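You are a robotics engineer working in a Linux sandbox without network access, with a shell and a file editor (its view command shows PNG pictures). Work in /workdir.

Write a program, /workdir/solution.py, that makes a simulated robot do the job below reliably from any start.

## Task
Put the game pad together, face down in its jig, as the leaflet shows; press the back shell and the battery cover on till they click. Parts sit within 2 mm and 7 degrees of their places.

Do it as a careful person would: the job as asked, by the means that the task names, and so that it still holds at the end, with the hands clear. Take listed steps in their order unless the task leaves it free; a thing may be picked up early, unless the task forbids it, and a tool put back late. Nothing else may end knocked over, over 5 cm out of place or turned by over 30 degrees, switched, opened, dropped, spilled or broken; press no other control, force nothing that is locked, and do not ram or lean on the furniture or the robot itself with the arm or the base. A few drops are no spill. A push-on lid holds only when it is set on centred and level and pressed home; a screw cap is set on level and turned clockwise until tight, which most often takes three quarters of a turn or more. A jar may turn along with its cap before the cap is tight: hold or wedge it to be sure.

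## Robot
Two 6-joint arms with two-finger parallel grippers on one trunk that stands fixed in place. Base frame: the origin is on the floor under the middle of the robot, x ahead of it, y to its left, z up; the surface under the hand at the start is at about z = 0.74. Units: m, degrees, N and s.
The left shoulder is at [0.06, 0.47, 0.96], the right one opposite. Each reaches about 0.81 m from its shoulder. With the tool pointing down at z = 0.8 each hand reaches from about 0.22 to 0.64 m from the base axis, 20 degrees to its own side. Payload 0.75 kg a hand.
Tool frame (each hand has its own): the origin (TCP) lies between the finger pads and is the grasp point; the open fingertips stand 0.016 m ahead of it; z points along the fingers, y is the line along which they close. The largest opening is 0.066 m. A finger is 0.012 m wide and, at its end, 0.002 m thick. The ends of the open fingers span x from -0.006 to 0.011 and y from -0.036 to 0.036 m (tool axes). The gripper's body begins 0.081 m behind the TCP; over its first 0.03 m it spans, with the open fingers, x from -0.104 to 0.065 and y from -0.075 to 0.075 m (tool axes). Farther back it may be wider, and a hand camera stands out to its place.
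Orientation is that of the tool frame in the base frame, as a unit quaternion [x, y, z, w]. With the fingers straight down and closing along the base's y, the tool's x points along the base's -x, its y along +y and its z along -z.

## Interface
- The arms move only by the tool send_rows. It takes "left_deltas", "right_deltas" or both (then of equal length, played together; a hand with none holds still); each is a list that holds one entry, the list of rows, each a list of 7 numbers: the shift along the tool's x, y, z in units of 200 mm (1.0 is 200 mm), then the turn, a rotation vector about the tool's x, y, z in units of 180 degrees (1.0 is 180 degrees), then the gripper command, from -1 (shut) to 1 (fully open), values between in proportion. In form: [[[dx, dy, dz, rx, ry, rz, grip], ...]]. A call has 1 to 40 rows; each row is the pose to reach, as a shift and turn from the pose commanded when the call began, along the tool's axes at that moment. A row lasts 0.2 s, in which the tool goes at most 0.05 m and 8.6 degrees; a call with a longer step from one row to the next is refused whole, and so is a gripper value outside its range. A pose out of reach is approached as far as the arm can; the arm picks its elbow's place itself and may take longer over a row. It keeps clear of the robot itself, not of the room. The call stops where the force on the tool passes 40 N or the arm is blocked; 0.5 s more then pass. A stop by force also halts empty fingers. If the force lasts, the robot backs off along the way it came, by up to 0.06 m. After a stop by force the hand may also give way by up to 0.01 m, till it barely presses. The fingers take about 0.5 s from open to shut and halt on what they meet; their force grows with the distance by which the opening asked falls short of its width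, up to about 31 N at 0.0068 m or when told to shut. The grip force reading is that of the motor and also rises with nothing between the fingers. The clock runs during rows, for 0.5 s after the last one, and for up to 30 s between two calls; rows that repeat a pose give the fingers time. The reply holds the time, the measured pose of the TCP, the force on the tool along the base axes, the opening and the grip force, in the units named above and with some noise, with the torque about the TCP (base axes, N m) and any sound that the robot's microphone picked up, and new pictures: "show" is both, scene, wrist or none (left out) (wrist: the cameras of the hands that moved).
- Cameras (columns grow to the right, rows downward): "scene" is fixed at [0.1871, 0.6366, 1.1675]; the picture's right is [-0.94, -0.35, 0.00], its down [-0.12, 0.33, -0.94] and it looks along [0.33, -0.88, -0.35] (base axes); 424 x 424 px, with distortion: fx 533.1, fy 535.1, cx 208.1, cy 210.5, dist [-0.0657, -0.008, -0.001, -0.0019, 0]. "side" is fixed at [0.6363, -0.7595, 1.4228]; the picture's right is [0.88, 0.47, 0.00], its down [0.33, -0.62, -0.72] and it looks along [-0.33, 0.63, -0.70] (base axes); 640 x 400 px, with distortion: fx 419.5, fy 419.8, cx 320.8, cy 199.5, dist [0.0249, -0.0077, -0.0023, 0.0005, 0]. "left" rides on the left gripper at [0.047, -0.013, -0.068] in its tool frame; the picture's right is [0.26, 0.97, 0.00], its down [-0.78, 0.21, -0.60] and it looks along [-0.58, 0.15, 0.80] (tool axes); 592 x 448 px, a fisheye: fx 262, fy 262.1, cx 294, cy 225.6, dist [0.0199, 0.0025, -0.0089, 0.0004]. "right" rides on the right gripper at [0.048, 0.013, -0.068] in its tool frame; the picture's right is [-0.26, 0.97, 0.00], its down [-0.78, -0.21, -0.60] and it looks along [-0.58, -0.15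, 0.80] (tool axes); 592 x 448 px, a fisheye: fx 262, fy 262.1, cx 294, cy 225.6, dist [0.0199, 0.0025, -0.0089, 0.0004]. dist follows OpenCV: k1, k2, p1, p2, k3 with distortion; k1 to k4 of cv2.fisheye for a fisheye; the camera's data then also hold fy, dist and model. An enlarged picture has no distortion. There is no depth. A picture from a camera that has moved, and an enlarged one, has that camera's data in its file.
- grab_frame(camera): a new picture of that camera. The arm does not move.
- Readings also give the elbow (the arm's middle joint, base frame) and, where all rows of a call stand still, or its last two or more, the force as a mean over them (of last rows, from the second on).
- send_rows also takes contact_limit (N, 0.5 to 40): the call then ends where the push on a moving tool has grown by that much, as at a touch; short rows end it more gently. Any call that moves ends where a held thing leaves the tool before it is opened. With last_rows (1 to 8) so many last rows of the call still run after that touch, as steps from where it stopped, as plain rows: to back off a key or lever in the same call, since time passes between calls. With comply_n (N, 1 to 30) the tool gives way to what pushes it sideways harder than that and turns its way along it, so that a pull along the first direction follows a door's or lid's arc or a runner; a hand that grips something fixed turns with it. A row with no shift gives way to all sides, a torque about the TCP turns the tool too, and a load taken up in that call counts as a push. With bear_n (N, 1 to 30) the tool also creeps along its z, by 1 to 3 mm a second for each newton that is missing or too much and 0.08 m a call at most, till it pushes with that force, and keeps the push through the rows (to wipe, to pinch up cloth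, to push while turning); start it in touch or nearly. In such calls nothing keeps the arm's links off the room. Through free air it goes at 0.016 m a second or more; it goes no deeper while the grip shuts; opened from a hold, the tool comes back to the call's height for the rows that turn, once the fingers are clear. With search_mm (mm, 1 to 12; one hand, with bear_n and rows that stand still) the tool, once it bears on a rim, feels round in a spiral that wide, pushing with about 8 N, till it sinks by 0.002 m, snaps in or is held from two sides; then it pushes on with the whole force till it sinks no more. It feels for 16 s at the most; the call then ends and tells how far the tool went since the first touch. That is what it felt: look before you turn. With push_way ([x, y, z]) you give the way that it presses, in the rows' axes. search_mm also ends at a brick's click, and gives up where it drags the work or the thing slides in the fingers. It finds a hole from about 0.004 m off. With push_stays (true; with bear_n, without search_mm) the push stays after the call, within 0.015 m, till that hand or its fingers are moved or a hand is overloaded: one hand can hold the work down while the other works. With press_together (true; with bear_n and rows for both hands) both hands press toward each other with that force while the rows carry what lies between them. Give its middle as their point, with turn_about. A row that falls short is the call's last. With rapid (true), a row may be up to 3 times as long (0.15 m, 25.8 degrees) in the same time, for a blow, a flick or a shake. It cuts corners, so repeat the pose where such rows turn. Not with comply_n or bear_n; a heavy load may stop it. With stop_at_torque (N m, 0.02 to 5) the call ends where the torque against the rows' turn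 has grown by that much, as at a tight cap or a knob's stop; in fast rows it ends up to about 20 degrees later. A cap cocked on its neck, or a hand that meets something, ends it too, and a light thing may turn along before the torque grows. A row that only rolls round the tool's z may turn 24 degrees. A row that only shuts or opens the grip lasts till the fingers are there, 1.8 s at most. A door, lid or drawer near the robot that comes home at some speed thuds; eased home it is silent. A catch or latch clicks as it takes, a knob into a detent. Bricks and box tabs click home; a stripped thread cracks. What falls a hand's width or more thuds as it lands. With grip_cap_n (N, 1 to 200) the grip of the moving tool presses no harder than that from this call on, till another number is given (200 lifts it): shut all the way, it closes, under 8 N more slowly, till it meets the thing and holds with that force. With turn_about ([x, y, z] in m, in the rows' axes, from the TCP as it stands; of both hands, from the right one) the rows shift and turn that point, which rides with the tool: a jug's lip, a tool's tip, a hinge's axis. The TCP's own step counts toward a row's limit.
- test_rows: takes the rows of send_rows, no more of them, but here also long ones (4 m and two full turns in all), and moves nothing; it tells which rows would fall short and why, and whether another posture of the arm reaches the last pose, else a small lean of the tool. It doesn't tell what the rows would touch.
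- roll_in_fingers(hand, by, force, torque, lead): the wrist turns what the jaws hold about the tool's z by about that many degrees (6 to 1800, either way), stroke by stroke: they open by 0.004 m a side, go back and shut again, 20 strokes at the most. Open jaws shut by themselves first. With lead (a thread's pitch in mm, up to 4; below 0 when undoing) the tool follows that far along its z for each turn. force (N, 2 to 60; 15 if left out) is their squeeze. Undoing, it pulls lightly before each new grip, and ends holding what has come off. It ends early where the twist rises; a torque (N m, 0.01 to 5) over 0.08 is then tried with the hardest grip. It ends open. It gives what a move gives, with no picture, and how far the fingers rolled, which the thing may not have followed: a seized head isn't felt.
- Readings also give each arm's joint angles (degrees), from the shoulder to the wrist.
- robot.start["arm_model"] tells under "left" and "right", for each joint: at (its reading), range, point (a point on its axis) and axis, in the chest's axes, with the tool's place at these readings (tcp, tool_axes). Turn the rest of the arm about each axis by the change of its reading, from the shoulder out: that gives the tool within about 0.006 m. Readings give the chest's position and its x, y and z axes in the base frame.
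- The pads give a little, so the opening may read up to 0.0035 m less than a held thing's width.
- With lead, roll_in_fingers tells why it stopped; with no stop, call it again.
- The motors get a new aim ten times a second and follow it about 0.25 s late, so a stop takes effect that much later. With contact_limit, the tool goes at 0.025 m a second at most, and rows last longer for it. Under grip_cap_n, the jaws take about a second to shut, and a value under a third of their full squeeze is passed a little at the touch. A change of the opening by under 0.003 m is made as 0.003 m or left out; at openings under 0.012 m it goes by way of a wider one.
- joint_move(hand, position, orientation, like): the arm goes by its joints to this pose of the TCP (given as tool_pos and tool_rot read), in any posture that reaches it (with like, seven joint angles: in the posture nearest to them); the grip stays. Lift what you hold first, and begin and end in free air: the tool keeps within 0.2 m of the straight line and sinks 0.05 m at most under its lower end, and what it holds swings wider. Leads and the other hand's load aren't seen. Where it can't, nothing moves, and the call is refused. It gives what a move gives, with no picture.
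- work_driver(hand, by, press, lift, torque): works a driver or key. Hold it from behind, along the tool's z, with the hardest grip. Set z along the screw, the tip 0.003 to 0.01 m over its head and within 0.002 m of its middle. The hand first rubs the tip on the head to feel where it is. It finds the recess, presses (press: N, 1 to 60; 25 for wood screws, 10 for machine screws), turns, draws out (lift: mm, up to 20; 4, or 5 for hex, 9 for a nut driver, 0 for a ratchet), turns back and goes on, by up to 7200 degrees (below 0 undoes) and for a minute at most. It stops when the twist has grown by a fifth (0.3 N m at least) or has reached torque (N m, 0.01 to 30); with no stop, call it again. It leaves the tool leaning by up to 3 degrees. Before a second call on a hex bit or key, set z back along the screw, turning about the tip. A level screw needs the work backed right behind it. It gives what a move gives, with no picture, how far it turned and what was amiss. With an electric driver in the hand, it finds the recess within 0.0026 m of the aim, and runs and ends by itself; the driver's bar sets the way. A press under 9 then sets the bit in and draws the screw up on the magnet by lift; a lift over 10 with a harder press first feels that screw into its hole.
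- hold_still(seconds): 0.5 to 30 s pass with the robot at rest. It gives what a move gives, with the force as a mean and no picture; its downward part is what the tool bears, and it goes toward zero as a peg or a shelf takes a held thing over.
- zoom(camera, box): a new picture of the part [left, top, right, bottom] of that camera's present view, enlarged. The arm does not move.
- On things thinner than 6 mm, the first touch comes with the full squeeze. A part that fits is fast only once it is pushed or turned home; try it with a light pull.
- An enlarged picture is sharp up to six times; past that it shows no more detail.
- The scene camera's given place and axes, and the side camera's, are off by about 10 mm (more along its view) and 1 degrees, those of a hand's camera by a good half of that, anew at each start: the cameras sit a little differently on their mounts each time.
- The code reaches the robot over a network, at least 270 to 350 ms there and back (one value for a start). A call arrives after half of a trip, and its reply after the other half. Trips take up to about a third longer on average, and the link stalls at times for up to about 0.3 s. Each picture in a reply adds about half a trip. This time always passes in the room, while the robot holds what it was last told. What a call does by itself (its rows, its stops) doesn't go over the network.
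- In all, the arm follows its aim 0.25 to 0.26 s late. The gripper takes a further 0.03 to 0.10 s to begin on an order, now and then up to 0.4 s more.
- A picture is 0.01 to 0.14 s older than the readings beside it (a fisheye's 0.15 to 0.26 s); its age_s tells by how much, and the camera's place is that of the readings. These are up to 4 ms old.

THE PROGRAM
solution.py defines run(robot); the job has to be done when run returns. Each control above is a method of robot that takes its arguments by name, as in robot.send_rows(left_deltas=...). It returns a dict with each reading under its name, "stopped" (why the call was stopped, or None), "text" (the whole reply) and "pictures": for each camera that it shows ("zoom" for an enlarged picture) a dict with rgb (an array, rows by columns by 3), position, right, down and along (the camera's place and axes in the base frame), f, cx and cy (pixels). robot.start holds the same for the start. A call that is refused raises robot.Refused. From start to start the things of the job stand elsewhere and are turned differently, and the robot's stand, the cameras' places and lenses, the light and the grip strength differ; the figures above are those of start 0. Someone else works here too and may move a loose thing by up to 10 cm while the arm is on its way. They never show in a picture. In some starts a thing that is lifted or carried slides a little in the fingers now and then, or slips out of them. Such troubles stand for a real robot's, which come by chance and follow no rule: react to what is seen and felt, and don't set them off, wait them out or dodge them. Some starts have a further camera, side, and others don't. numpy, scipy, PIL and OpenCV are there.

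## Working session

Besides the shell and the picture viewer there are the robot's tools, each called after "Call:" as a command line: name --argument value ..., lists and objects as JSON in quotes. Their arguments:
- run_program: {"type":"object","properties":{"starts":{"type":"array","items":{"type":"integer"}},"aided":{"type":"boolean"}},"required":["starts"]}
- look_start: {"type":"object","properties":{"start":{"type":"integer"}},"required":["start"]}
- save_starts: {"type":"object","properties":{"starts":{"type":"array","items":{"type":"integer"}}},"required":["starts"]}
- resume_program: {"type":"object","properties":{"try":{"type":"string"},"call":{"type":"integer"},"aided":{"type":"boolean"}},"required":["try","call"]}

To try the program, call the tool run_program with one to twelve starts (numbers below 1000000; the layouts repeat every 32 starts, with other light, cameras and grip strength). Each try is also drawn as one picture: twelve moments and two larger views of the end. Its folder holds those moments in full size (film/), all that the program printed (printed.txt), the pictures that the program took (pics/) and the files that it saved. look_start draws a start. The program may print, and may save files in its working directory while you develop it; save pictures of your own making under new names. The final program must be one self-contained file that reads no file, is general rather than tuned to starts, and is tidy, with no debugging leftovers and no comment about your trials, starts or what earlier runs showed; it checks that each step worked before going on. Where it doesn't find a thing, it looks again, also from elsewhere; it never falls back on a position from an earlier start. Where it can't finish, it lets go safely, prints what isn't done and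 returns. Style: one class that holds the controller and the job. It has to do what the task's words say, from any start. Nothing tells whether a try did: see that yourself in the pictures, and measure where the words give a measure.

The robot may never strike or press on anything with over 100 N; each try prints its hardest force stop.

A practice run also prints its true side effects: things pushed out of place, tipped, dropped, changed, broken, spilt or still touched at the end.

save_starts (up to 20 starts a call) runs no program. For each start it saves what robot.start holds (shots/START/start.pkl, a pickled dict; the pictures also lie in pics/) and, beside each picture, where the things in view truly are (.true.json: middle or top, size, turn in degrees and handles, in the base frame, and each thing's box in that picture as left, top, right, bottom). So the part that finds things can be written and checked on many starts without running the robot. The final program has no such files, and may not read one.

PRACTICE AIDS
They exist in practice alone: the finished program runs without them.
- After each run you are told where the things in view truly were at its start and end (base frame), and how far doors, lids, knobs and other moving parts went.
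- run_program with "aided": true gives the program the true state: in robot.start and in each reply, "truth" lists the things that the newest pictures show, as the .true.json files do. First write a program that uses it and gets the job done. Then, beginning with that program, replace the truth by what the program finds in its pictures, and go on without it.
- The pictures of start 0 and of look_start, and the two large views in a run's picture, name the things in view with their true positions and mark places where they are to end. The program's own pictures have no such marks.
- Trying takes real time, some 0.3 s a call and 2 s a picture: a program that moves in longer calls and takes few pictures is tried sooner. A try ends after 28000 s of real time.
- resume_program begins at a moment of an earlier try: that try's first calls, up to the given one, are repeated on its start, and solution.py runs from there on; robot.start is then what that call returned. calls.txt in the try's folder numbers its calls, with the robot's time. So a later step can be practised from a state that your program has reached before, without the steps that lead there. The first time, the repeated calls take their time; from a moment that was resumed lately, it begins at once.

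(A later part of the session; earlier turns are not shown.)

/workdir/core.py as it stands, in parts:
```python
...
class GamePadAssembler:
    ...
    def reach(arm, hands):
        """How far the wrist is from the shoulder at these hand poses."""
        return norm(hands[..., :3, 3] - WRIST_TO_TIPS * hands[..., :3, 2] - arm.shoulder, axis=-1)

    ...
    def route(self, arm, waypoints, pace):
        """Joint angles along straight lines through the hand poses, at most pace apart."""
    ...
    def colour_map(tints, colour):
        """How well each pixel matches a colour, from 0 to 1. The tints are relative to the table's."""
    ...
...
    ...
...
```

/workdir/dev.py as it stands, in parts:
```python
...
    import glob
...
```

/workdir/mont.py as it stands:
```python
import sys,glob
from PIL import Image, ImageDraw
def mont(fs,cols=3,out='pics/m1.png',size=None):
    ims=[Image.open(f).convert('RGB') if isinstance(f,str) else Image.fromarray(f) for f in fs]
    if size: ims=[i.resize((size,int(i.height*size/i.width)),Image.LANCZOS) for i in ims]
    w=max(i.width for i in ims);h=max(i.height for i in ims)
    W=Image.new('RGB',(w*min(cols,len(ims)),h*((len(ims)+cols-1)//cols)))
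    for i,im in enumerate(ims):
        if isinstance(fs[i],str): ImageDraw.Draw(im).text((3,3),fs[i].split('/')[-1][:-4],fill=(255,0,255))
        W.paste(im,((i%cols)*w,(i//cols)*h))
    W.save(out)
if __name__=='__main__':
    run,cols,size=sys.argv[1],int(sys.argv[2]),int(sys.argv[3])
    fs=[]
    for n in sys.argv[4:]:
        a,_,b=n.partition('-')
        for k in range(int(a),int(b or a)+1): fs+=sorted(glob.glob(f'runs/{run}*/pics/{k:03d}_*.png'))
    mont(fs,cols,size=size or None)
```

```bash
        seen = ((pixels > 4) & (pixels < np.subtract(view.rgb.shape[1::-1], 4))).all(1)
        for bodies, frame, behind in [(shape.solids, placed, False), *obstacles]:
            for body in bodies:
                if not body.hollow and seen.any():
                    seen[seen] = ~self.hidden(body, inv(frame)[:3, 3], apply(inv(frame), in_camera[seen]), behind)
        return points[seen], pixels[seen], normals[seen], types[seen]

    def edge_offsets(self, image, pixels, normals, radius, by_colour):
        """How far along its normal each edge truly lies, in pixels, and how distinct it is."""
        offsets = np.linspace(-1.3, 1.3, 41) * radius[:, None]
        profiles = np.mean([self.sample(image, (pixels + side * normals[:, ::-1] * (1, -1))[:, None]
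                                        + offsets[..., None] * normals[:, None]) for side in (-1.5, 0, 1.5)], axis=0)
        if by_colour:
            response = ndimage.correlate1d(profiles, np.r_[np.ones(5), 0, -np.ones(5)] / 5, axis=1).clip(0)
        else:
            slopes = norm(np.gradient(profiles, axis=1), axis=2) / (offsets[:, 1:2] - offsets[:, :1])
            response = np.sqrt(slopes / 10)
        peaks = (response[:, 1:-1] >= response[:, 2:]) & (response[:, 1:-1] > response[:, :-2])
        nearness = np.exp(-(offsets / radius[:, None]) ** 2 * (0.5 if by_colour else 1.0))
        scores = (response * nearness)[:, 1:-1] * peaks
        rows, best = np.arange(len(pixels)), scores.argmax(1) + 1
        before, top, after = (response[rows, best + i] for i in (-1, 0, 1))
        fraction = np.clip(0.5 * (before - after) / np.minimum(before - 2 * top + after, -1e-6), -1, 1)
        return offsets[rows, best] + fraction * 0.065 * radius, ramp(top, 0.2, 0.6) * (scores.max(1) > 0)

    def fit(self, view, shape, colour, guess, covariance, obstacles=()):
        """Fit a shape to a picture, from a guess of its pose in the camera's frame.

        Wide searches follow the border of the part's colour, narrow ones the nearest sharp edge.
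        Returns the pose, its covariance, the share of edges that match and the share of the
        outline that has the right colour.
        """
        tints = self.tints(view.rgb)
        tints -= np.r_[view.arm.white[:2], np.percentile(tints[..., 2], 80)].astype(np.float32)
        colours = self.colour_map(tints, colour)
        edges = cv2.GaussianBlur(np.sqrt(view.rgb / view.rgb.mean() * 30000), (0, 0), 0.8)
        doubt = np.sqrt(np.diag(covariance))
        widest = min(2 * doubt[:3].max() + doubt[3:].max() * shape.size[0] / 2, shape.size[0] / 2, 30)
        stages = [(r, True) for r in (30, 15, 15, 8, 8, 4, 4, 2) if r <= 1.5 * widest]
        stages += [(r, False) for r in (1.2, 0.8, 0.5, 0.35, 0.35)]
        placed, prior = guess, inv(covariance)
        for radius, by_colour in stages:
            points, pixels, normals, types = self.visible_edges(view, shape, placed, obstacles)
            if len(points) < 15:
                return Record(pose=guess, covariance=covariance, match=0.0, tone=0.0)
            scale = view.lens['f'] / apply(placed, points)[:, 2]
            reach = np.maximum(radius * scale, 2.5)
            offsets, strength = self.edge_offsets(colours if by_colour else edges, pixels, normals, reach, by_colour)
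            if by_colour:
                strength *= types <= (radius <= 4)
            jacobian = np.transpose([((self.project(view, apply(placed @ step(change), points)) - pixels)
                                      * normals).sum(1) for change in np.eye(6) * 1e-4]) * 1e4
            noise, change = np.maximum(reach / 5, 0.7), np.zeros(6)
            for softness in (4, 2, 1, 1, 1):
                misses = (offsets - jacobian @ change) / noise
                weights = strength / (1 + (misses / softness) ** 2) / noise ** 2 * min(1, 80 / len(points))
                information = (jacobian.T * weights) @ jacobian + prior
                change = np.linalg.solve(information, jacobian.T @ (weights * offsets) - prior @ difference(guess, placed))
            placed = placed @ step(change)
        inside = self.sample(colours, (pixels - normals * scale[:, None])[None])[0]
        matched = (strength > 0.3) & (np.abs(misses) < 1.7)
        return Record(pose=placed, covariance=inv(information), match=matched.mean(),
                      tone=inside[types == 0].mean() if (types == 0).any() else 1.0)

    def finger_obstacles(self, view):
        return [(self.fingers(view.opening, margin=0.8), view.arm.tips, True)]

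    @staticmethod
    def corners(shape, margin):
        length, width, height = shape.size
        return np.vstack([outline(length + 2 * margin, width + 2 * margin, width / 4 + margin, z, corner_points=3)
                          for z in (-margin / 2, height + margin / 2)])

    # ------------------------------------------------------------------------ finding things on the table

    def top_view(self, view, height):
        """The tints of a wide picture, laid flat on a level at that height above the table."""
        cells = np.moveaxis(np.indices(MAP_SIZE), 0, 2) + MAP_CORNER
        points = apply(inv(self.camera_pose(view.arm, view.q)), np.dstack([cells, np.full(MAP_SIZE, self.table + height)]))
        tints = self.tints(self.sample(view.rgb, self.project(view, points), cv2.BORDER_CONSTANT))
        if view.arm.white is None:
            view.arm.white = self.commonest_tint(self.tints(view.rgb)[60:260, 200:400].reshape(-1, 3))
        tints -= view.arm.white.astype(np.float32)
        bare = (np.hypot(tints[..., 0], tints[..., 1]) < 0.04) & (tints[..., 2] > -0.8)
        coarse = np.float32([np.where(bare, tints[..., 2], 0)[::4, ::4], bare[::4, ::4]])
        total, count = ndimage.gaussian_filter(coarse, (0, 6, 6))
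        tints[..., 2] -= cv2.resize(total / (count + 1e-3), MAP_SIZE[::-1])
        return tints

    def detect(self, view, kinds):
        """Patches in a wide picture that have the colour and size of these kinds of part."""
        tints = self.top_view(view, 8)
        eye = self.camera_pose(view.arm, view.q)[:3, 3]
        table = self.colour_map(tints, 'table')
        found = []
        for kind in kinds:
            shape, colour = SHAPES[KINDS[kind][0]], KINDS[kind][1]
            mask = ndimage.binary_opening(self.colour_map(tints, colour) > 0.5, iterations=2)
            contours = cv2.findContours(mask.astype(np.uint8), cv2.RETR_EXTERNAL, cv2.CHAIN_APPROX_NONE)[0]
            for contour in contours:
                (column, row), sides, angle = cv2.minAreaRect(contour)
                centre = np.add((row, column), MAP_CORNER)
                slant = norm(centre - eye[:2]) / (eye[2] - self.table)
                excess = (np.sort(sides)[::-1] + 1 - shape.size[:2]) / (5 + 0.09 * np.array(shape.size[:2]))
                excess /= np.where(excess > 0, 1 + slant, 1)
                if np.abs(excess).max() > 1 or cv2.contourArea(contour) < 0.6 * (sides[0] * sides[1]) or slant > 2:
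                    continue
                patch = cv2.drawContours(np.zeros(MAP_SIZE, np.uint8), [contour], 0, 1, -1)
                distance = cv2.distanceTransform(1 - patch, cv2.DIST_L2, 3)
                near = 28 if kind == 'front shell' else 5
                surround = table[(distance > near) & (distance < near + 6)].mean()
                holes = 1 - mask[patch > 0].mean()
                raised = kind in ('rubber', 'board') and surround < 0.5
                if kind == 'rubber':
                    plausible = 0.03 < holes < 0.3 and tints[patch > 0, 2].min() < -0.6
                elif kind == 'board':
                    plausible = True
                else:
                    plausible = surround > 0.45 and (shape.size[0] < 100 or (holes > 0.045) == (kind == 'front shell'))
                if plausible:
                    base = REST_HEIGHT if raised else 0
                    seen_at = base + (17 if kind == 'front shell' else 0.55 * shape.size[2])
                    centre += (eye[:2] - centre) * (seen_at - 8) / (eye[2] - self.table - 8)
                    yaw = 90 - angle if sides[0] > sides[1] else -angle
                    found.append(Record(kind=kind, shape=shape, colour=colour, doubt=slant + norm(excess),
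                                        pose=flat(*centre, self.table + base, yaw)))
        return sorted(found, key=lambda part: part.doubt)

    def overviews(self, arm, shift=0):
        """Wide pictures of the arm's side of the table."""
        views = []
        for x, y, heading, tilt in [(350, 70, 25, 0), (440, 130, 10, 10), (440, 300, 0, 5), (350, 300, -5, 0)]:
            self.travel(arm, downward((x, arm.side * (y + shift), self.table + 170), -arm.side * heading, tilt), 130)
            views.append(self.photograph(arm))
        return views

    def map_clutter(self, views):
        """Take all that is not seen to be bare table, and is too big for a part, as standing tall."""
        bare = np.max([self.colour_map(self.top_view(view, 0), 'table') for view in views], axis=0) > 0.5
        bare = ndimage.binary_opening(bare, iterations=3)
        for part in [self.shell, *self.parts]:
            around = apply(part.pose, self.corners(part.shape, 35))[:, :2] - MAP_CORNER
            bare |= cv2.fillConvexPoly(np.zeros(MAP_SIZE, np.uint8), cv2.convexHull(np.int32(around[:, ::-1])), 1) > 0
        labels = ndimage.label(bare)[0]
        self.bare = ndimage.binary_fill_holes(labels == np.bincount(labels[bare]).argmax())
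        near_edge = np.flatnonzero(self.bare.sum(1) > 300)[0]
        free = self.bare.copy()
        free[:near_edge + 20] = True
        self.clutter = np.clip(3 * ndimage.distance_transform_edt(~free), 0, 130)

    def survey(self, views):
        """Note where the loose parts lie."""
        found = sorted((part for view in views for part in self.detect(view, list(KINDS)[1:])), key=lambda part: part.doubt)
        self.parts = []
        for part in found:
            if all(norm(part.pose[:2, 3] - other.pose[:2, 3]) > 12 + other.shape.size[1] / 2 for other in [self.shell, *self.parts]):
                self.parts.append(part)

    # ------------------------------------------------------------------------ calibration

    def measure_fingers(self, arm):
        """Find the fingertips in the camera's frame."""
        self.set_grip(arm, 30)
        shape = Record(size=(30, 30, 1), solids=self.fingers(arm.opening, length=45), marks=[], creases=[])
        ends = np.array([(x, y, z) for x in (-9, 9) for y in (-27, 27) for z in (6, -14)])
        view = self.photograph(arm, apply(self.hand_pose(arm), ends))
        result = self.fit(view, shape, 'dark', arm.tips, spread(5, 5, 5, 0.7, 0.7))
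        self.set_grip(arm, FULL_OPENING)
        if result.match > 0.6:
            arm.tips = result.pose
        return result.match > 0.6

    def viewpoints(self, arm):
        """Hand poses, varied in heading and tilt, from which the camera sees the front shell."""
        centre = apply(self.shell.pose, np.array([0, 0, 17]))
        azimuth = np.degrees(self.bearings(arm, self.shell.pose)[0])
        camera = inv(arm.tips)
        ray = camera[:3, :3] @ (0, -0.28, 0.96)
        poses = []
        for turn, tilts, nearest in [(0, (25, 35, 45), 170), (45, (10, 25, 40), 190), (25, (35, 45), 280),
                                     (-25, (40, 45), 200), (-45, (10, 25, 40), 190), (0, (0, 10, 20, 30), 200)]:
            options = [downward(centre, azimuth + turn, tilt) @ pose(-camera[:3, 3] - distance * ray)
                       for tilt in tilts for distance in range(nearest, nearest + 150, 25)]
            poses += [hand for hand in options if self.reach(arm, hand) < MAX_REACH - 20 and hand[0, 3] > 240][:1]
        return poses

    def solve_calibration(self):
        """Fit the errors of both arms, and the front shell's place, to all sightings of that shell."""
        doubts = np.tile(np.r_[np.radians([1, 1.2, 1.2, 2, 2, 4]), 5, 5, 5, np.radians([0.6] * 3)], 2)
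        noise = np.repeat([0.5, np.radians(0.15)], 3)

        def residuals(values):
            errors, shell = dict(zip(('left', 'right'), values[:24].reshape(2, 12))), flat(*values[24:])
            misses = [difference(shell, self.camera_pose(arm, q, errors[arm.name]) @ seen) / noise
                      for arm, q, seen in self.sightings]
            return np.r_[np.ravel(misses), values[:24] / doubts, (values[26] - TABLE_HEIGHT) / 3]

        shell = self.shell.pose
        start = np.r_[self.arms[0].errors, self.arms[1].errors, shell[:3, 3], np.degrees(np.arctan2(shell[1, 0], shell[0, 0]))]
        values = least_squares(residuals, start, x_scale=np.r_[doubts, 5, 5, 5, 1], loss='soft_l1', f_scale=2).x
        self.arms[0].errors, self.arms[1].errors = values[:24].reshape(2, 12)
        self.shell.pose, self.table = flat(*values[24:]), values[26]

    def calibrate(self, arm):
        """Learn the arm's errors by looking at the front shell from several sides."""
        count, shell = 0, self.shell
        for hand in self.viewpoints(arm) * 2:
            self.travel(arm, hand, 90)
            guesses, doubt = [shell.pose], spread(5, 5, 4, 1.5, 2)
            if count == 0:
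                spotted = self.detect(self.photograph(arm), ['front shell'])
                doubt = spread(7, 7, 8, 3, 4)
                guesses = [(spotted + [shell])[0].pose @ flat(yaw=yaw) for yaw in (0, 180)]
            view = self.photograph(arm, apply(guesses[0], self.corners(shell.shape, 15)))
            camera = self.camera_pose(arm, view.q)
            result = max((self.fit(view, shell.shape, 'teal', inv(camera) @ guess, doubt, self.finger_obstacles(view))
                          for guess in guesses), key=lambda fitted: fitted.match)
            if result.match > 0.62:
                if not self.sightings:
                    shell.pose = camera @ result.pose
                self.sightings.append((arm, view.q, result.pose))
                self.solve_calibration()
                count += 1
                if count == 6:
                    break
        if count < 3:
            raise RuntimeError(f'the {arm.name} camera does not get a clear view of the front shell')

    def prepare(self):
        """Look over the table, calibrate both arms and find the parts."""
        views = []
        for arm in self.arms:
            self.take_aim(arm)
            self.park(arm)
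        for shift in (0, 50):
            for arm in self.arms:
                views += self.overviews(arm, shift)
            shells = sorted((part for view in views for part in self.detect(view, ['front shell'])), key=lambda part: part.doubt)
            if shells:
                break
        else:
            raise RuntimeError('the front shell is not to be seen')
        self.shell = shells[0]
        for arm in self.arms:
            self.travel(arm, downward((400, arm.side * 170, self.table + 90), -arm.side * 50, 0), 90)
            self.measure_fingers(arm)
            self.calibrate(arm)
            self.park(arm)
        self.survey(views)
        self.map_clutter(views)
E
cat > dev.py <<'E'
import sys,pickle,time,os
sys.path.insert(0,'/workdir')
from core import *
import core
np.set_printoptions(linewidth=200,suppress=True,precision=2)
def overlay(s,view,shape,placed,obstacles,txt=''):
    im=(255*(view.rgb/255.)**.75).astype(np.uint8).copy()
    P,uv,n,ty=s.visible_edges(view,shape,placed,obstacles)
    for u in uv: cv2.circle(im,tuple((u*16).astype(int).tolist()),12,(255,0,0),-1,cv2.LINE_AA,4)
    cv2.putText(im,txt,(4,585),0,.55,(255,0,255),2)
    return im
class Dev(GamePadAssembler):
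    def __init__(s,robot):
        s.out=open('log.txt','w'); s.nfit=0; s.fits=[]; s.t=0; os.makedirs('f',exist_ok=True); s.views=[]; s.npic=0
        super().__init__(robot)
    def log(s,*a): print(f'{s.t:6.1f}',*a,file=s.out,flush=True)
    def read(s,arm,reply): s.t=reply['time_s']; s.reply=reply; super().read(arm,reply)
    def photograph(s,arm,points=None):
        v=super().photograph(arm,points); v.n=s.npic; s.npic+=1
        s.views.append(Record(arm=arm.name,q=v.q,opening=v.opening,lens=v.lens,n=v.n)); return v
    def send(s,arm,aims,**o):
        r=super().send(arm,aims,**o)
        if r['stopped']: s.log('STOP',r['stopped'])
        snd=[l for l in r['text'].split('\n') if 'sound' in l.lower() or 'click' in l.lower() or 'thud' in l.lower()]
        if snd: s.log('SOUND',snd)
        return r
    def move(s,arm,*w,**k):
        r=super().move(arm,*w,**k); h=s.hand_pose(arm); d=difference(w[-1],h)
        s.log('  mv',arm.name[0],w[-1][:3,3].round(0),'err',h[:3,3]-w[-1][:3,3],np.degrees(d[3:]),'F',r[arm.name+'_ft_force'],'rch',int(s.reach(arm,h)))
        return r
    def fit(s,view,shape,colour,guess,cov,obstacles=()):
        r=super().fit(view,shape,colour,guess,cov,obstacles); d=difference(guess,r.pose)
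        name=([k for k,v in SHAPES.items() if v is shape]+['fingers'])[0]
        s.log(f'fit{s.nfit} v{view.n}',name,f'm{r.match:.2f} t{r.tone:.2f}','d',d[:3],np.degrees(d[3:]),'sd',np.sqrt(np.diag(r.covariance))[:3])
        cv2.imwrite(f'f/{s.nfit:03d}.jpg',overlay(s,view,shape,r.pose,obstacles,f'{s.nfit} {name} m{r.match:.2f} t{r.tone:.2f}')[...,::-1])
        s.fits.append(Record(n=view.n,name=name,colour=colour,guess=guess,cov=cov,obstacles=obstacles,r=r,camera=s.camera_pose(view.arm,view.q))); s.nfit+=1
        return r
    def solve_calibration(s):
        super().solve_calibration()
        res=np.array([difference(s.shell.pose,s.camera_pose(a,q)@x) for a,q,x in s.sightings]); res[:,3:]*=57.3
        s.log('cal',s.shell.pose[:3,3],'rms',np.sqrt((res**2).mean(0)))
    def dump(s):
        st={k:v for k,v in s.robot.start.items()}
        pickle.dump(dict(start=st,arms=s.arms,views=s.views,fits=s.fits,shell=s.shell,parts=s.parts,table=s.table,clutter=s.clutter,bare=getattr(s,'bare',None),extra=getattr(s,'extra',None)),open('dump.pkl','wb'))
def restore(run):
    import glob
    D=pickle.load(open(glob.glob(f'/workdir/runs/{run}*/dump.pkl')[0],'rb'))
    s=GamePadAssembler(Record(start=D['start'])); s.arms=D['arms']; s.shell=D['shell']; s.parts=D['parts']; s.table=D['table']; s.clutter=D['clutter']; s.bare=D['bare']
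    for v in D['views']: v.arm=s.arms[v.arm=='right']; v.rgb=v.lens['rgb'].astype(np.float32)
    return s,Record(**D)
E
cat > solution.py <<'E'
import sys
sys.path.insert(0,'/workdir')
from dev import *
def run(robot):
    s=Dev(robot)
    try:
        s.prepare()
        for a in s.arms: s.log(a.name,np.degrees(a.errors[:6]),a.errors[6:9],np.degrees(a.errors[9:]),'bias',np.degrees(a.bias),np.degrees(a.slack))
        for p in s.parts: s.log(p.kind,p.pose[:3,3],p.doubt)
    finally: s.dump()
E
cat > fm.py <<'E'
import sys,glob
from mont import mont
run,cols,size=sys.argv[1],int(sys.argv[2]),int(sys.argv[3]); fs=[]
for n in sys.argv[4:]:
    a,_,b=n.partition('-')
    for k in range(int(a),int(b or a)+1): fs+=glob.glob(f'runs/{run}*/f/{k:03d}.jpg')
mont(fs,cols,size=size or None)
E
python3 -c "
import time;t=time.time()
import dev;print(time.time()-t)"
```

```text
0.6119310855865479
```

Call:
run_program --starts '[0]'

```text
start 0: the program ran to its end; ended at 120 s after 56 calls; force stops 0; side effects: none; picture: runs/013_start0/film.png
truly, at the start (base frame, m): orange pad button middle [0.443, -0.268, 0.746], turned 130.0 degrees; cream pad button middle [0.396, -0.19, 0.746], turned 77.0 degrees; cream pad button middle [0.342, -0.079, 0.746], turned -178.0 degrees; orange pad button middle [0.392, -0.101, 0.746], turned 5.0 degrees; direction key middle [0.445, -0.337, 0.746], turned -120.0 degrees; start key strip middle [0.298, 0.009, 0.745], turned 23.0 degrees; contact rubber middle [0.492, 0.122, 0.756], turned -117.0 degrees; contact rubber middle [0.457, 0.054, 0.756], turned -117.0 degrees; pad circuit board middle [0.529, 0.06, 0.758], turned -117.0 degrees; battery pack middle [0.362, -0.416, 0.744], turned 24.0 degrees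; back shell middle [0.558, -0.349, 0.749], turned 78.0 degrees; battery cover middle [0.345, -0.277, 0.746], turned -60.0 degrees; front shell middle [0.475, -0.15, 0.759], turned -90.0 degrees; ribbed rest middle [0.502, 0.074, 0.747], turned -117.0 degrees; alcohol bottle middle [0.375, -0.532, 0.783], turned -80.0 degrees; polish bottle middle [0.3, -0.532, 0.776], turned -95.0 degrees
truly, at the end (base frame, m): orange pad button middle [0.443, -0.268, 0.746], turned 130.0 degrees; cream pad button middle [0.396, -0.19, 0.746], turned 77.0 degrees; cream pad button middle [0.342, -0.079, 0.746], turned -178.0 degrees; orange pad button middle [0.392, -0.101, 0.746], turned 5.0 degrees; direction key middle [0.445, -0.337, 0.746], turned -120.0 degrees; start key strip middle [0.298, 0.009, 0.745], turned 23.0 degrees; contact rubber middle [0.492, 0.122, 0.756], turned -117.0 degrees; contact rubber middle [0.457, 0.054, 0.756], turned -117.0 degrees; pad circuit board middle [0.529, 0.06, 0.758], turned -117.0 degrees; battery pack middle [0.362, -0.416, 0.744], turned 24.0 degrees; back shell middle [0.558, -0.349, 0.749], turned 78.0 degrees; battery cover middle [0.345, -0.277, 0.746], turned -60.0 degrees; yellow lead middle [0.372, 0.331, 0.743]; swab tube middle [0.455, -0.531, 0.783], turned -85.0 degrees; alcohol bottle middle [0.375, -0.532, 0.783], turned -80.0 degrees; contact spray can middle [0.535, -0.53, 0.792], turned -105.0 degrees
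```

```bash
cd /workdir; cat runs/013*/log.txt; python3 fm.py 013 5 380 0-15
```

```text
   5.9   mv l [310. 330. 930.] err [-0.67 -0.38  0.79] [ 0.33 -0.21  0.11] F [2.1, -1.2, 1.8] rch 340
   9.6   mv r [ 310. -330.  930.] err [ 0.24  0.5  -0.22] [-0.03  0.09  0.06] F [0.7, 0.8, 0.4] rch 342
  13.8   mv l [350.  70. 910.] err [ 1.22 -0.11  0.76] [ 0.    0.16 -0.09] F [-2.1, 4.0, -1.4] rch 522
  17.1   mv l [440. 130. 910.] err [ 0.71  0.19 -0.23] [-0.01 -0.11 -0.01] F [3.5, -3.3, 0.7] rch 505
  21.0   mv l [440. 300. 910.] err [ 0.06 -0.41 -0.27] [-0.01 -0.09  0.18] F [2.2, -2.8, 0.6] rch 431
  24.2   mv l [350. 300. 910.] err [ 0.01 -1.53  1.63] [ 0.11 -0.2   0.07] F [4.7, -2.7, 1.1] rch 375
  29.0   mv r [350. -70. 910.] err [-0.35  0.24  1.29] [-0.25 -0.11  0.03] F [-2.1, -2.6, -1.8] rch 520
  32.3   mv r [ 440. -130.  910.] err [ 0.86  0.12 -1.52] [-0.01  0.11  0.06] F [6.6, 7.1, 0.6] rch 505
  36.2   mv r [ 440. -300.  910.] err [-0.19 -0.59 -0.41] [ 0.04 -0.23 -0.07] F [0.0, -0.1, -2.8] rch 430
  39.3   mv r [ 350. -300.  910.] err [ 2.03  0.55 -0.27] [ 0.13 -0.03 -0.07] F [3.7, 2.3, -0.7] rch 376
  45.2   mv l [400. 170. 830.] err [ 0.36  0.19 -0.26] [ 0.01  0.2  -0.03] F [0.5, 0.4, -0.3] rch 462
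  46.4 fit0 v8 fingers m1.00 t1.00 d [-2.55  1.92  6.03] [-0.16 -0.54  0.15] sd [0.06 0.02 0.12]
  52.2   mv l [413. -64. 888.] err [-0.41  1.25  1.2 ] [-0.02  0.15 -0.28] F [-6.7, 11.4, -4.1] rch 562
  52.2 fit1 v10 front shell m0.66 t1.00 d [-7.92  0.67 -0.35] [1.23 1.73 7.23] sd [0.39 0.38 0.52]
  52.2 fit2 v10 front shell m0.98 t1.00 d [ 8.16 -0.44 -0.58] [-1.15 -1.8   7.16] sd [0.27 0.25 0.34]
  52.2 cal [ 481.81 -147.55  739.67] rms [0.   0.   0.01 0.   0.01 0.  ]
  56.8   mv l [359. -86. 874.] err [ 0.24 -0.09  0.91] [ 0.1  -0.02 -0.04] F [0.0, 1.6, 0.1] rch 536
  56.8 fit3 v11 front shell m0.96 t1.00 d [-2.72  4.13  2.94] [ 0.67 -0.18  0.19] sd [0.14 0.3  0.22]
  56.8 cal [ 477.84 -148.36  739.22] rms [0.07 0.06 0.05 0.03 0.02 0.02]
  61.6   mv l [465. -71. 820.] err [-1.53  1.36 -2.92] [ 0.01  0.51 -0.01] F [-8.5, 7.2, -1.6] rch 556
  61.6 fit4 v12 front shell m0.93 t1.00 d [ 1.21 -0.33  0.25] [-0.02 -0.06 -0.  ] sd [0.24 0.1  0.15]
  61.6 cal [ 477.3  -149.13  739.55] rms [0.06 0.05 0.05 0.04 0.02 0.04]
  65.2   mv l [500.  28. 879.] err [ 1.37 -0.08 -1.44] [-0.16  0.18 -0.08] F [12.1, -7.4, 0.5] rch 563
  65.2 fit5 v13 front shell m0.97 t1.00 d [ 0.36 -0.29 -0.92] [ 0.03 -0.09  0.07] sd [0.32 0.07 0.19]
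  65.2 cal [ 476.78 -149.41  739.41] rms [0.08 0.07 0.3  0.03 0.07 0.02]
  69.8   mv l [429. -80. 849.] err [-0.78 -0.95 -0.58] [-0.01  0.08  0.12] F [7.9, -11.6, -0.7] rch 560
  69.8 fit6 v14 front shell m0.97 t1.00 d [-0.32  0.02  0.2 ] [-0.1   0.04  0.01] sd [0.22 0.22 0.25]
  69.8 cal [ 476.73 -149.42  739.56] rms [0.13 0.09 0.28 0.04 0.07 0.03]
  72.8   mv l [413. -64. 888.] err [-0.92  0.23  0.75] [ 0.05 -0.09 -0.14] F [1.7, -2.8, -0.5] rch 561
  72.8 fit7 v15 front shell m0.98 t1.00 d [-0.31  0.04  0.12] [-0.05  0.02  0.01] sd [0.25 0.24 0.32]
  72.8 cal [ 476.81 -149.52  739.66] rms [0.15 0.1  0.25 0.04 0.07 0.03]
  79.1   mv l [310. 330. 930.] err [-0.45  0.83  0.54] [ 0.22 -0.16  0.16] F [-0.8, 0.9, -1.6] rch 340
  83.3   mv r [ 400. -170.  830.] err [-1.    0.15  0.43] [-0.13  0.1   0.09] F [-0.7, 0.0, -2.2] rch 461
  84.6 fit8 v16 fingers m1.00 t0.93 d [-5.85  2.4   0.68] [-0.75 -0.31  0.1 ] sd [0.06 0.02 0.11]
  89.8   mv r [ 444. -167.  822.] err [ 0.15 -1.62  0.79] [0.09 0.12 0.11] F [0.4, -0.7, -1.1] rch 402
  89.8 fit9 v18 front shell m0.98 t1.00 d [-5.8   0.4   2.71] [-0.82  1.68 -3.15] sd [0.1  0.2  0.19]
  89.8 fit10 v18 front shell m0.71 t1.00 d [5.72 0.09 3.13] [ 1.05 -1.39 -3.4 ] sd [0.14 0.3  0.29]
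  89.8 cal [ 477.25 -148.87  739.87] rms [0.14 0.08 0.23 0.04 0.07 0.02]
  95.4   mv r [ 465. -176.  847.] err [ 0.55 -0.08 -0.05] [ 0.06  0.09 -0.17] F [-2.2, -1.7, -1.1] rch 486
  95.4 fit11 v19 front shell m0.97 t1.00 d [ 1.36 -4.1  -2.68] [-0.54 -0.68 -0.6 ] sd [0.11 0.12 0.19]
  95.4 cal [ 474.24 -150.76  740.22] rms [0.13 0.08 0.23 0.04 0.06 0.03]
  99.9   mv r [ 399. -262.  879.] err [-0.16 -1.02  1.55] [ 0.24 -0.18 -0.18] F [1.1, 0.2, -2.9] rch 311
  99.9 fit12 v20 front shell m0.97 t1.00 d [ 0.76 -0.41 -0.28] [-0.13 -0.17 -0.11] sd [0.33 0.26 0.29]
  99.9 cal [ 474.95 -150.19  740.51] rms [0.12 0.08 0.21 0.04 0.06 0.02]
 103.4   mv r [ 399. -157.  826.] err [  1.23 -54.69  32.81] [-17.03   2.53 -21.2 ] F [-4.5, -5.6, 3.6] rch 304
 103.4 fit13 v21 front shell m0.97 t1.00 d [ 0.15  0.39 -0.28] [ 0.11 -0.02 -0.01] sd [0.19 0.28 0.23]
 103.4 cal [ 475.33 -149.81  740.66] rms [0.11 0.1  0.22 0.05 0.06 0.02]
 109.1   mv r [ 450. -138.  847.] err [-12.65 -33.09  22.1 ] [ -2.68   1.96 -26.61] F [3.3, 4.3, -0.4] rch 472
 109.1 fit14 v22 front shell m0.99 t1.00 d [-0.27 -0.67  0.22] [ 0.09  0.06 -0.02] sd [0.06 0.15 0.19]
 109.1 cal [ 475.1  -149.61  741.06] rms [0.12 0.13 0.22 0.05 0.06 0.02]
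 113.2   mv r [ 459. -151.  860.] err [ -5.65 -28.36  23.57] [  0.32   2.97 -26.64] F [-8.6, -7.4, -3.1] rch 518
 113.2 fit15 v23 front shell m0.96 t1.00 d [ 0.12 -0.48  0.03] [-0.13 -0.12 -0.05] sd [0.09 0.13 0.23]
 113.2 cal [ 474.86 -149.63  741.18] rms [0.13 0.13 0.21 0.07 0.06 0.02]
 119.6   mv r [ 310. -330.  931.] err [ 94.77 -71.17  30.23] [  1.67   2.33 -26.8 ] F [9.5, 0.9, 0.2] rch 420
 119.6 left [ 0.13  0.03  0.04 -0.57 -0.06 -3.07] [-0.94  1.94 -6.23] [0.75 0.2  0.25] bias [ 0.01 -0.09  0.01 -0.05  0.01  0.06] [-0.01 -0.06 -0.05  0.02 -0.04 -0.04]
 119.6 right [-0.07 -0.04 -0.37  0.59  0.22 -4.03] [-3.61 -4.57 -3.91] [ 0.3  -0.56 -0.45] bias [-0.26 -0.13  0.11  0.02 -0.   -0.26] [-0.05  0.09  0.03  0.   -0.05  0.02]
 119.6 orange button [ 443.43 -266.82  741.18] 0.40155290703104735
 119.6 direction key [ 444.94 -336.8   741.18] 0.44883713075778353
 119.6 orange button [ 391.62 -102.11  741.18] 0.48651245478388877
 119.6 cover [ 344.58 -276.9   741.18] 0.5549493326412457
 119.6 start strip [298.46  10.28 741.18] 0.5549902493474348
 119.6 cream button [341.53 -79.71 741.18] 0.5745550494372587
 119.6 battery [ 361.4  -414.25  741.18] 0.5953079700839283
 119.6 cream button [ 396.39 -189.59  741.18] 0.7192669016578019
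 119.6 board [526.92  61.36 755.18] 1.0043040739748479
 119.6 back shell [ 556.59 -348.84  741.18] 1.4023107043287972
 119.6 cream button [486.79 163.59 741.18] 2.114719368357478
 119.6 start strip [681.7  291.91 741.18] 2.1514364614252943
 119.6 battery [483.66 362.89 741.18] 2.2551614980317294
 119.6 battery [469.71 300.03 741.18] 2.41563946167139
```

View /workdir/pics/m1.png

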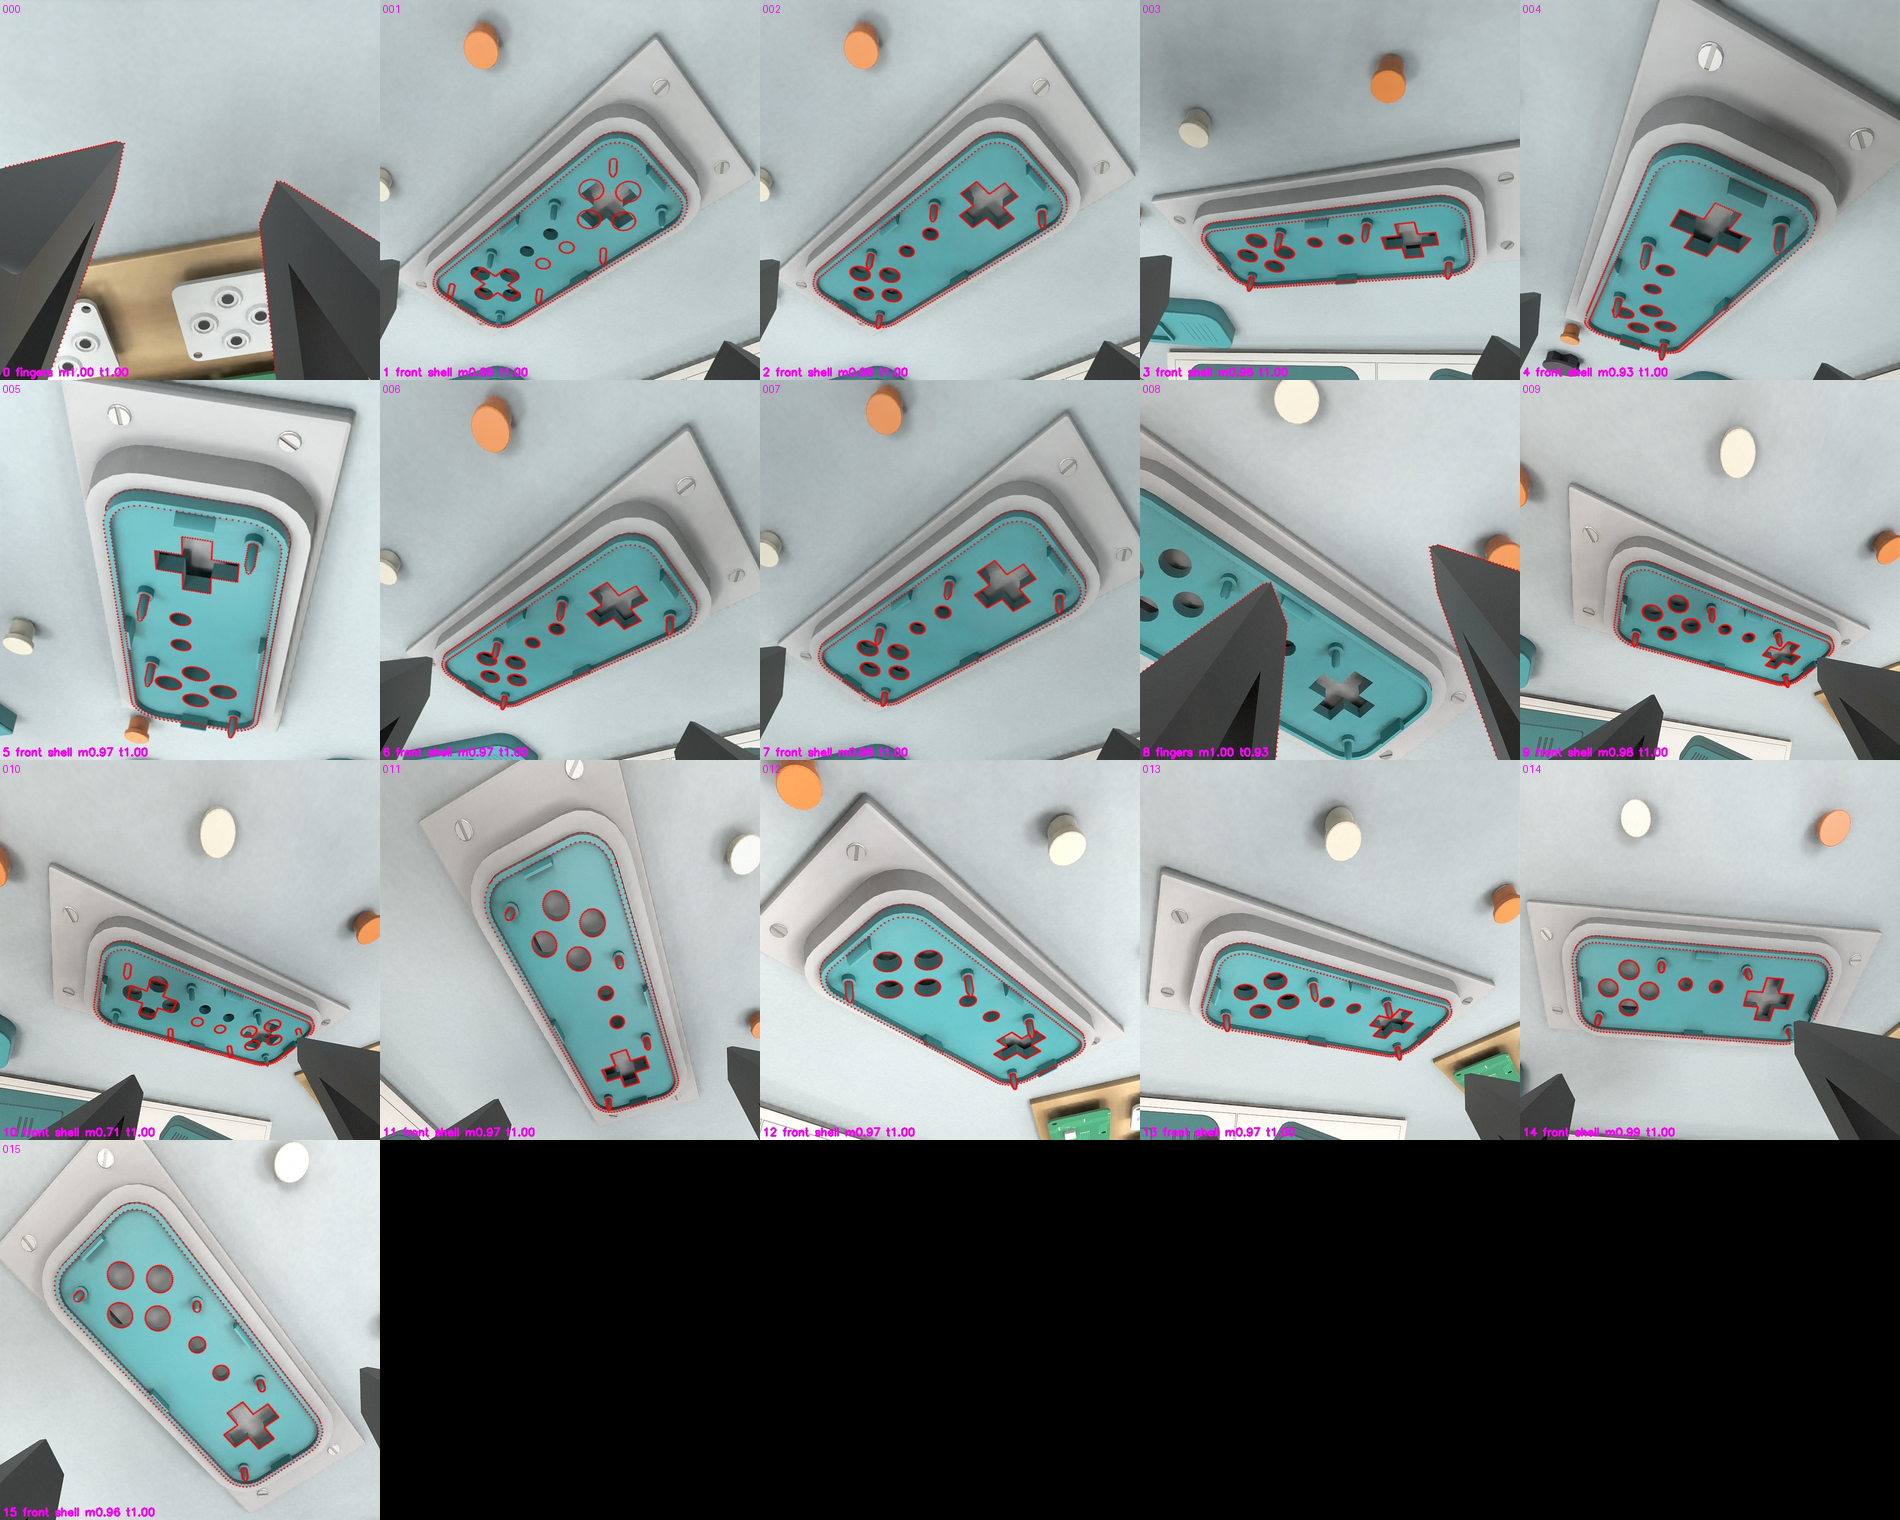

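```bash
cd /workdir; sed -n 44,52p runs/013*/calls.txt | cut -c1-300; cat > t1.py <<'E'
from dev import *
from mont import mont
s,D=restore('013')
a=s.arms[1]
for v in D.views[19:24]: print(v.n,np.degrees(v.q))
a.q=D.views[20].q
hs=s.viewpoints(a)
h=hs[3]; print(h[:3,3],s.reach(a,h))
for q in s.route(a,[h],35): print(np.degrees(q))
ims=[]
for v in D.views[:8]:
    t=s.top_view(v,8)
    im=np.dstack([s.colour_map(t,'white'),s.colour_map(t,'table')*.5,s.colour_map(t,'dark')])
    ims.append((im*255).astype(np.uint8)[::-1,::-1])
mont(ims[:4]+[np.dstack([s.bare*255,s.clutter,s.clutter]).astype(np.uint8)[::-1,::-1]]+[D.views[1].lens['rgb']],2,size=900)
E
python3 t1.py
```

```text
44 90.0 s grab_frame
45 90.7 s zoom
46 95.4 s send_rows
47 95.7 s zoom
48 99.9 s send_rows
49 100.2 s zoom
50 103.4 s send_rows
51 103.8 s zoom
52 109.1 s send_rows
19 [ 32.94  30.21  85.     8.92  57.91 -50.82]
20 [ 19.78   2.48 128.83  48.74  30.91 -78.2 ]
21 [ 36.63   6.38 130.55  17.23   5.54 -16.18]
22 [40.29 26.13 87.59 -5.49 59.83 27.06]
23 [ 37.29  32.9   73.02  -1.49  76.78 -22.83]
[ 396.82 -157.58  827.47] 348.09194184125516
[ 19.78   2.48 128.83  48.74  30.91 -78.2 ]
[ 20.43   2.51 129.13  49.06  29.73 -77.23]
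[ 22.4    2.67 129.9   49.84  26.28 -74.26]
[ 25.65   3.13 130.85  50.43  20.78 -68.82]
[ 30.04   4.15 131.53  48.48  13.78 -58.99]
[ 35.21   5.91 131.49  31.14   6.5  -32.51]
[ 40.56   8.41 130.42 -48.73   5.27  56.93]
[ 45.44  11.37 128.39 -74.36  11.6   91.64]
[ 49.38  14.36 125.79 -76.72  17.75 101.75]
[ 52.17  16.9  123.25 -75.52  22.49 106.39]
[ 53.8   18.6  121.41 -74.17  25.45 108.62]
[ 54.34  19.19 120.74 -73.64  26.46 109.3 ]
```

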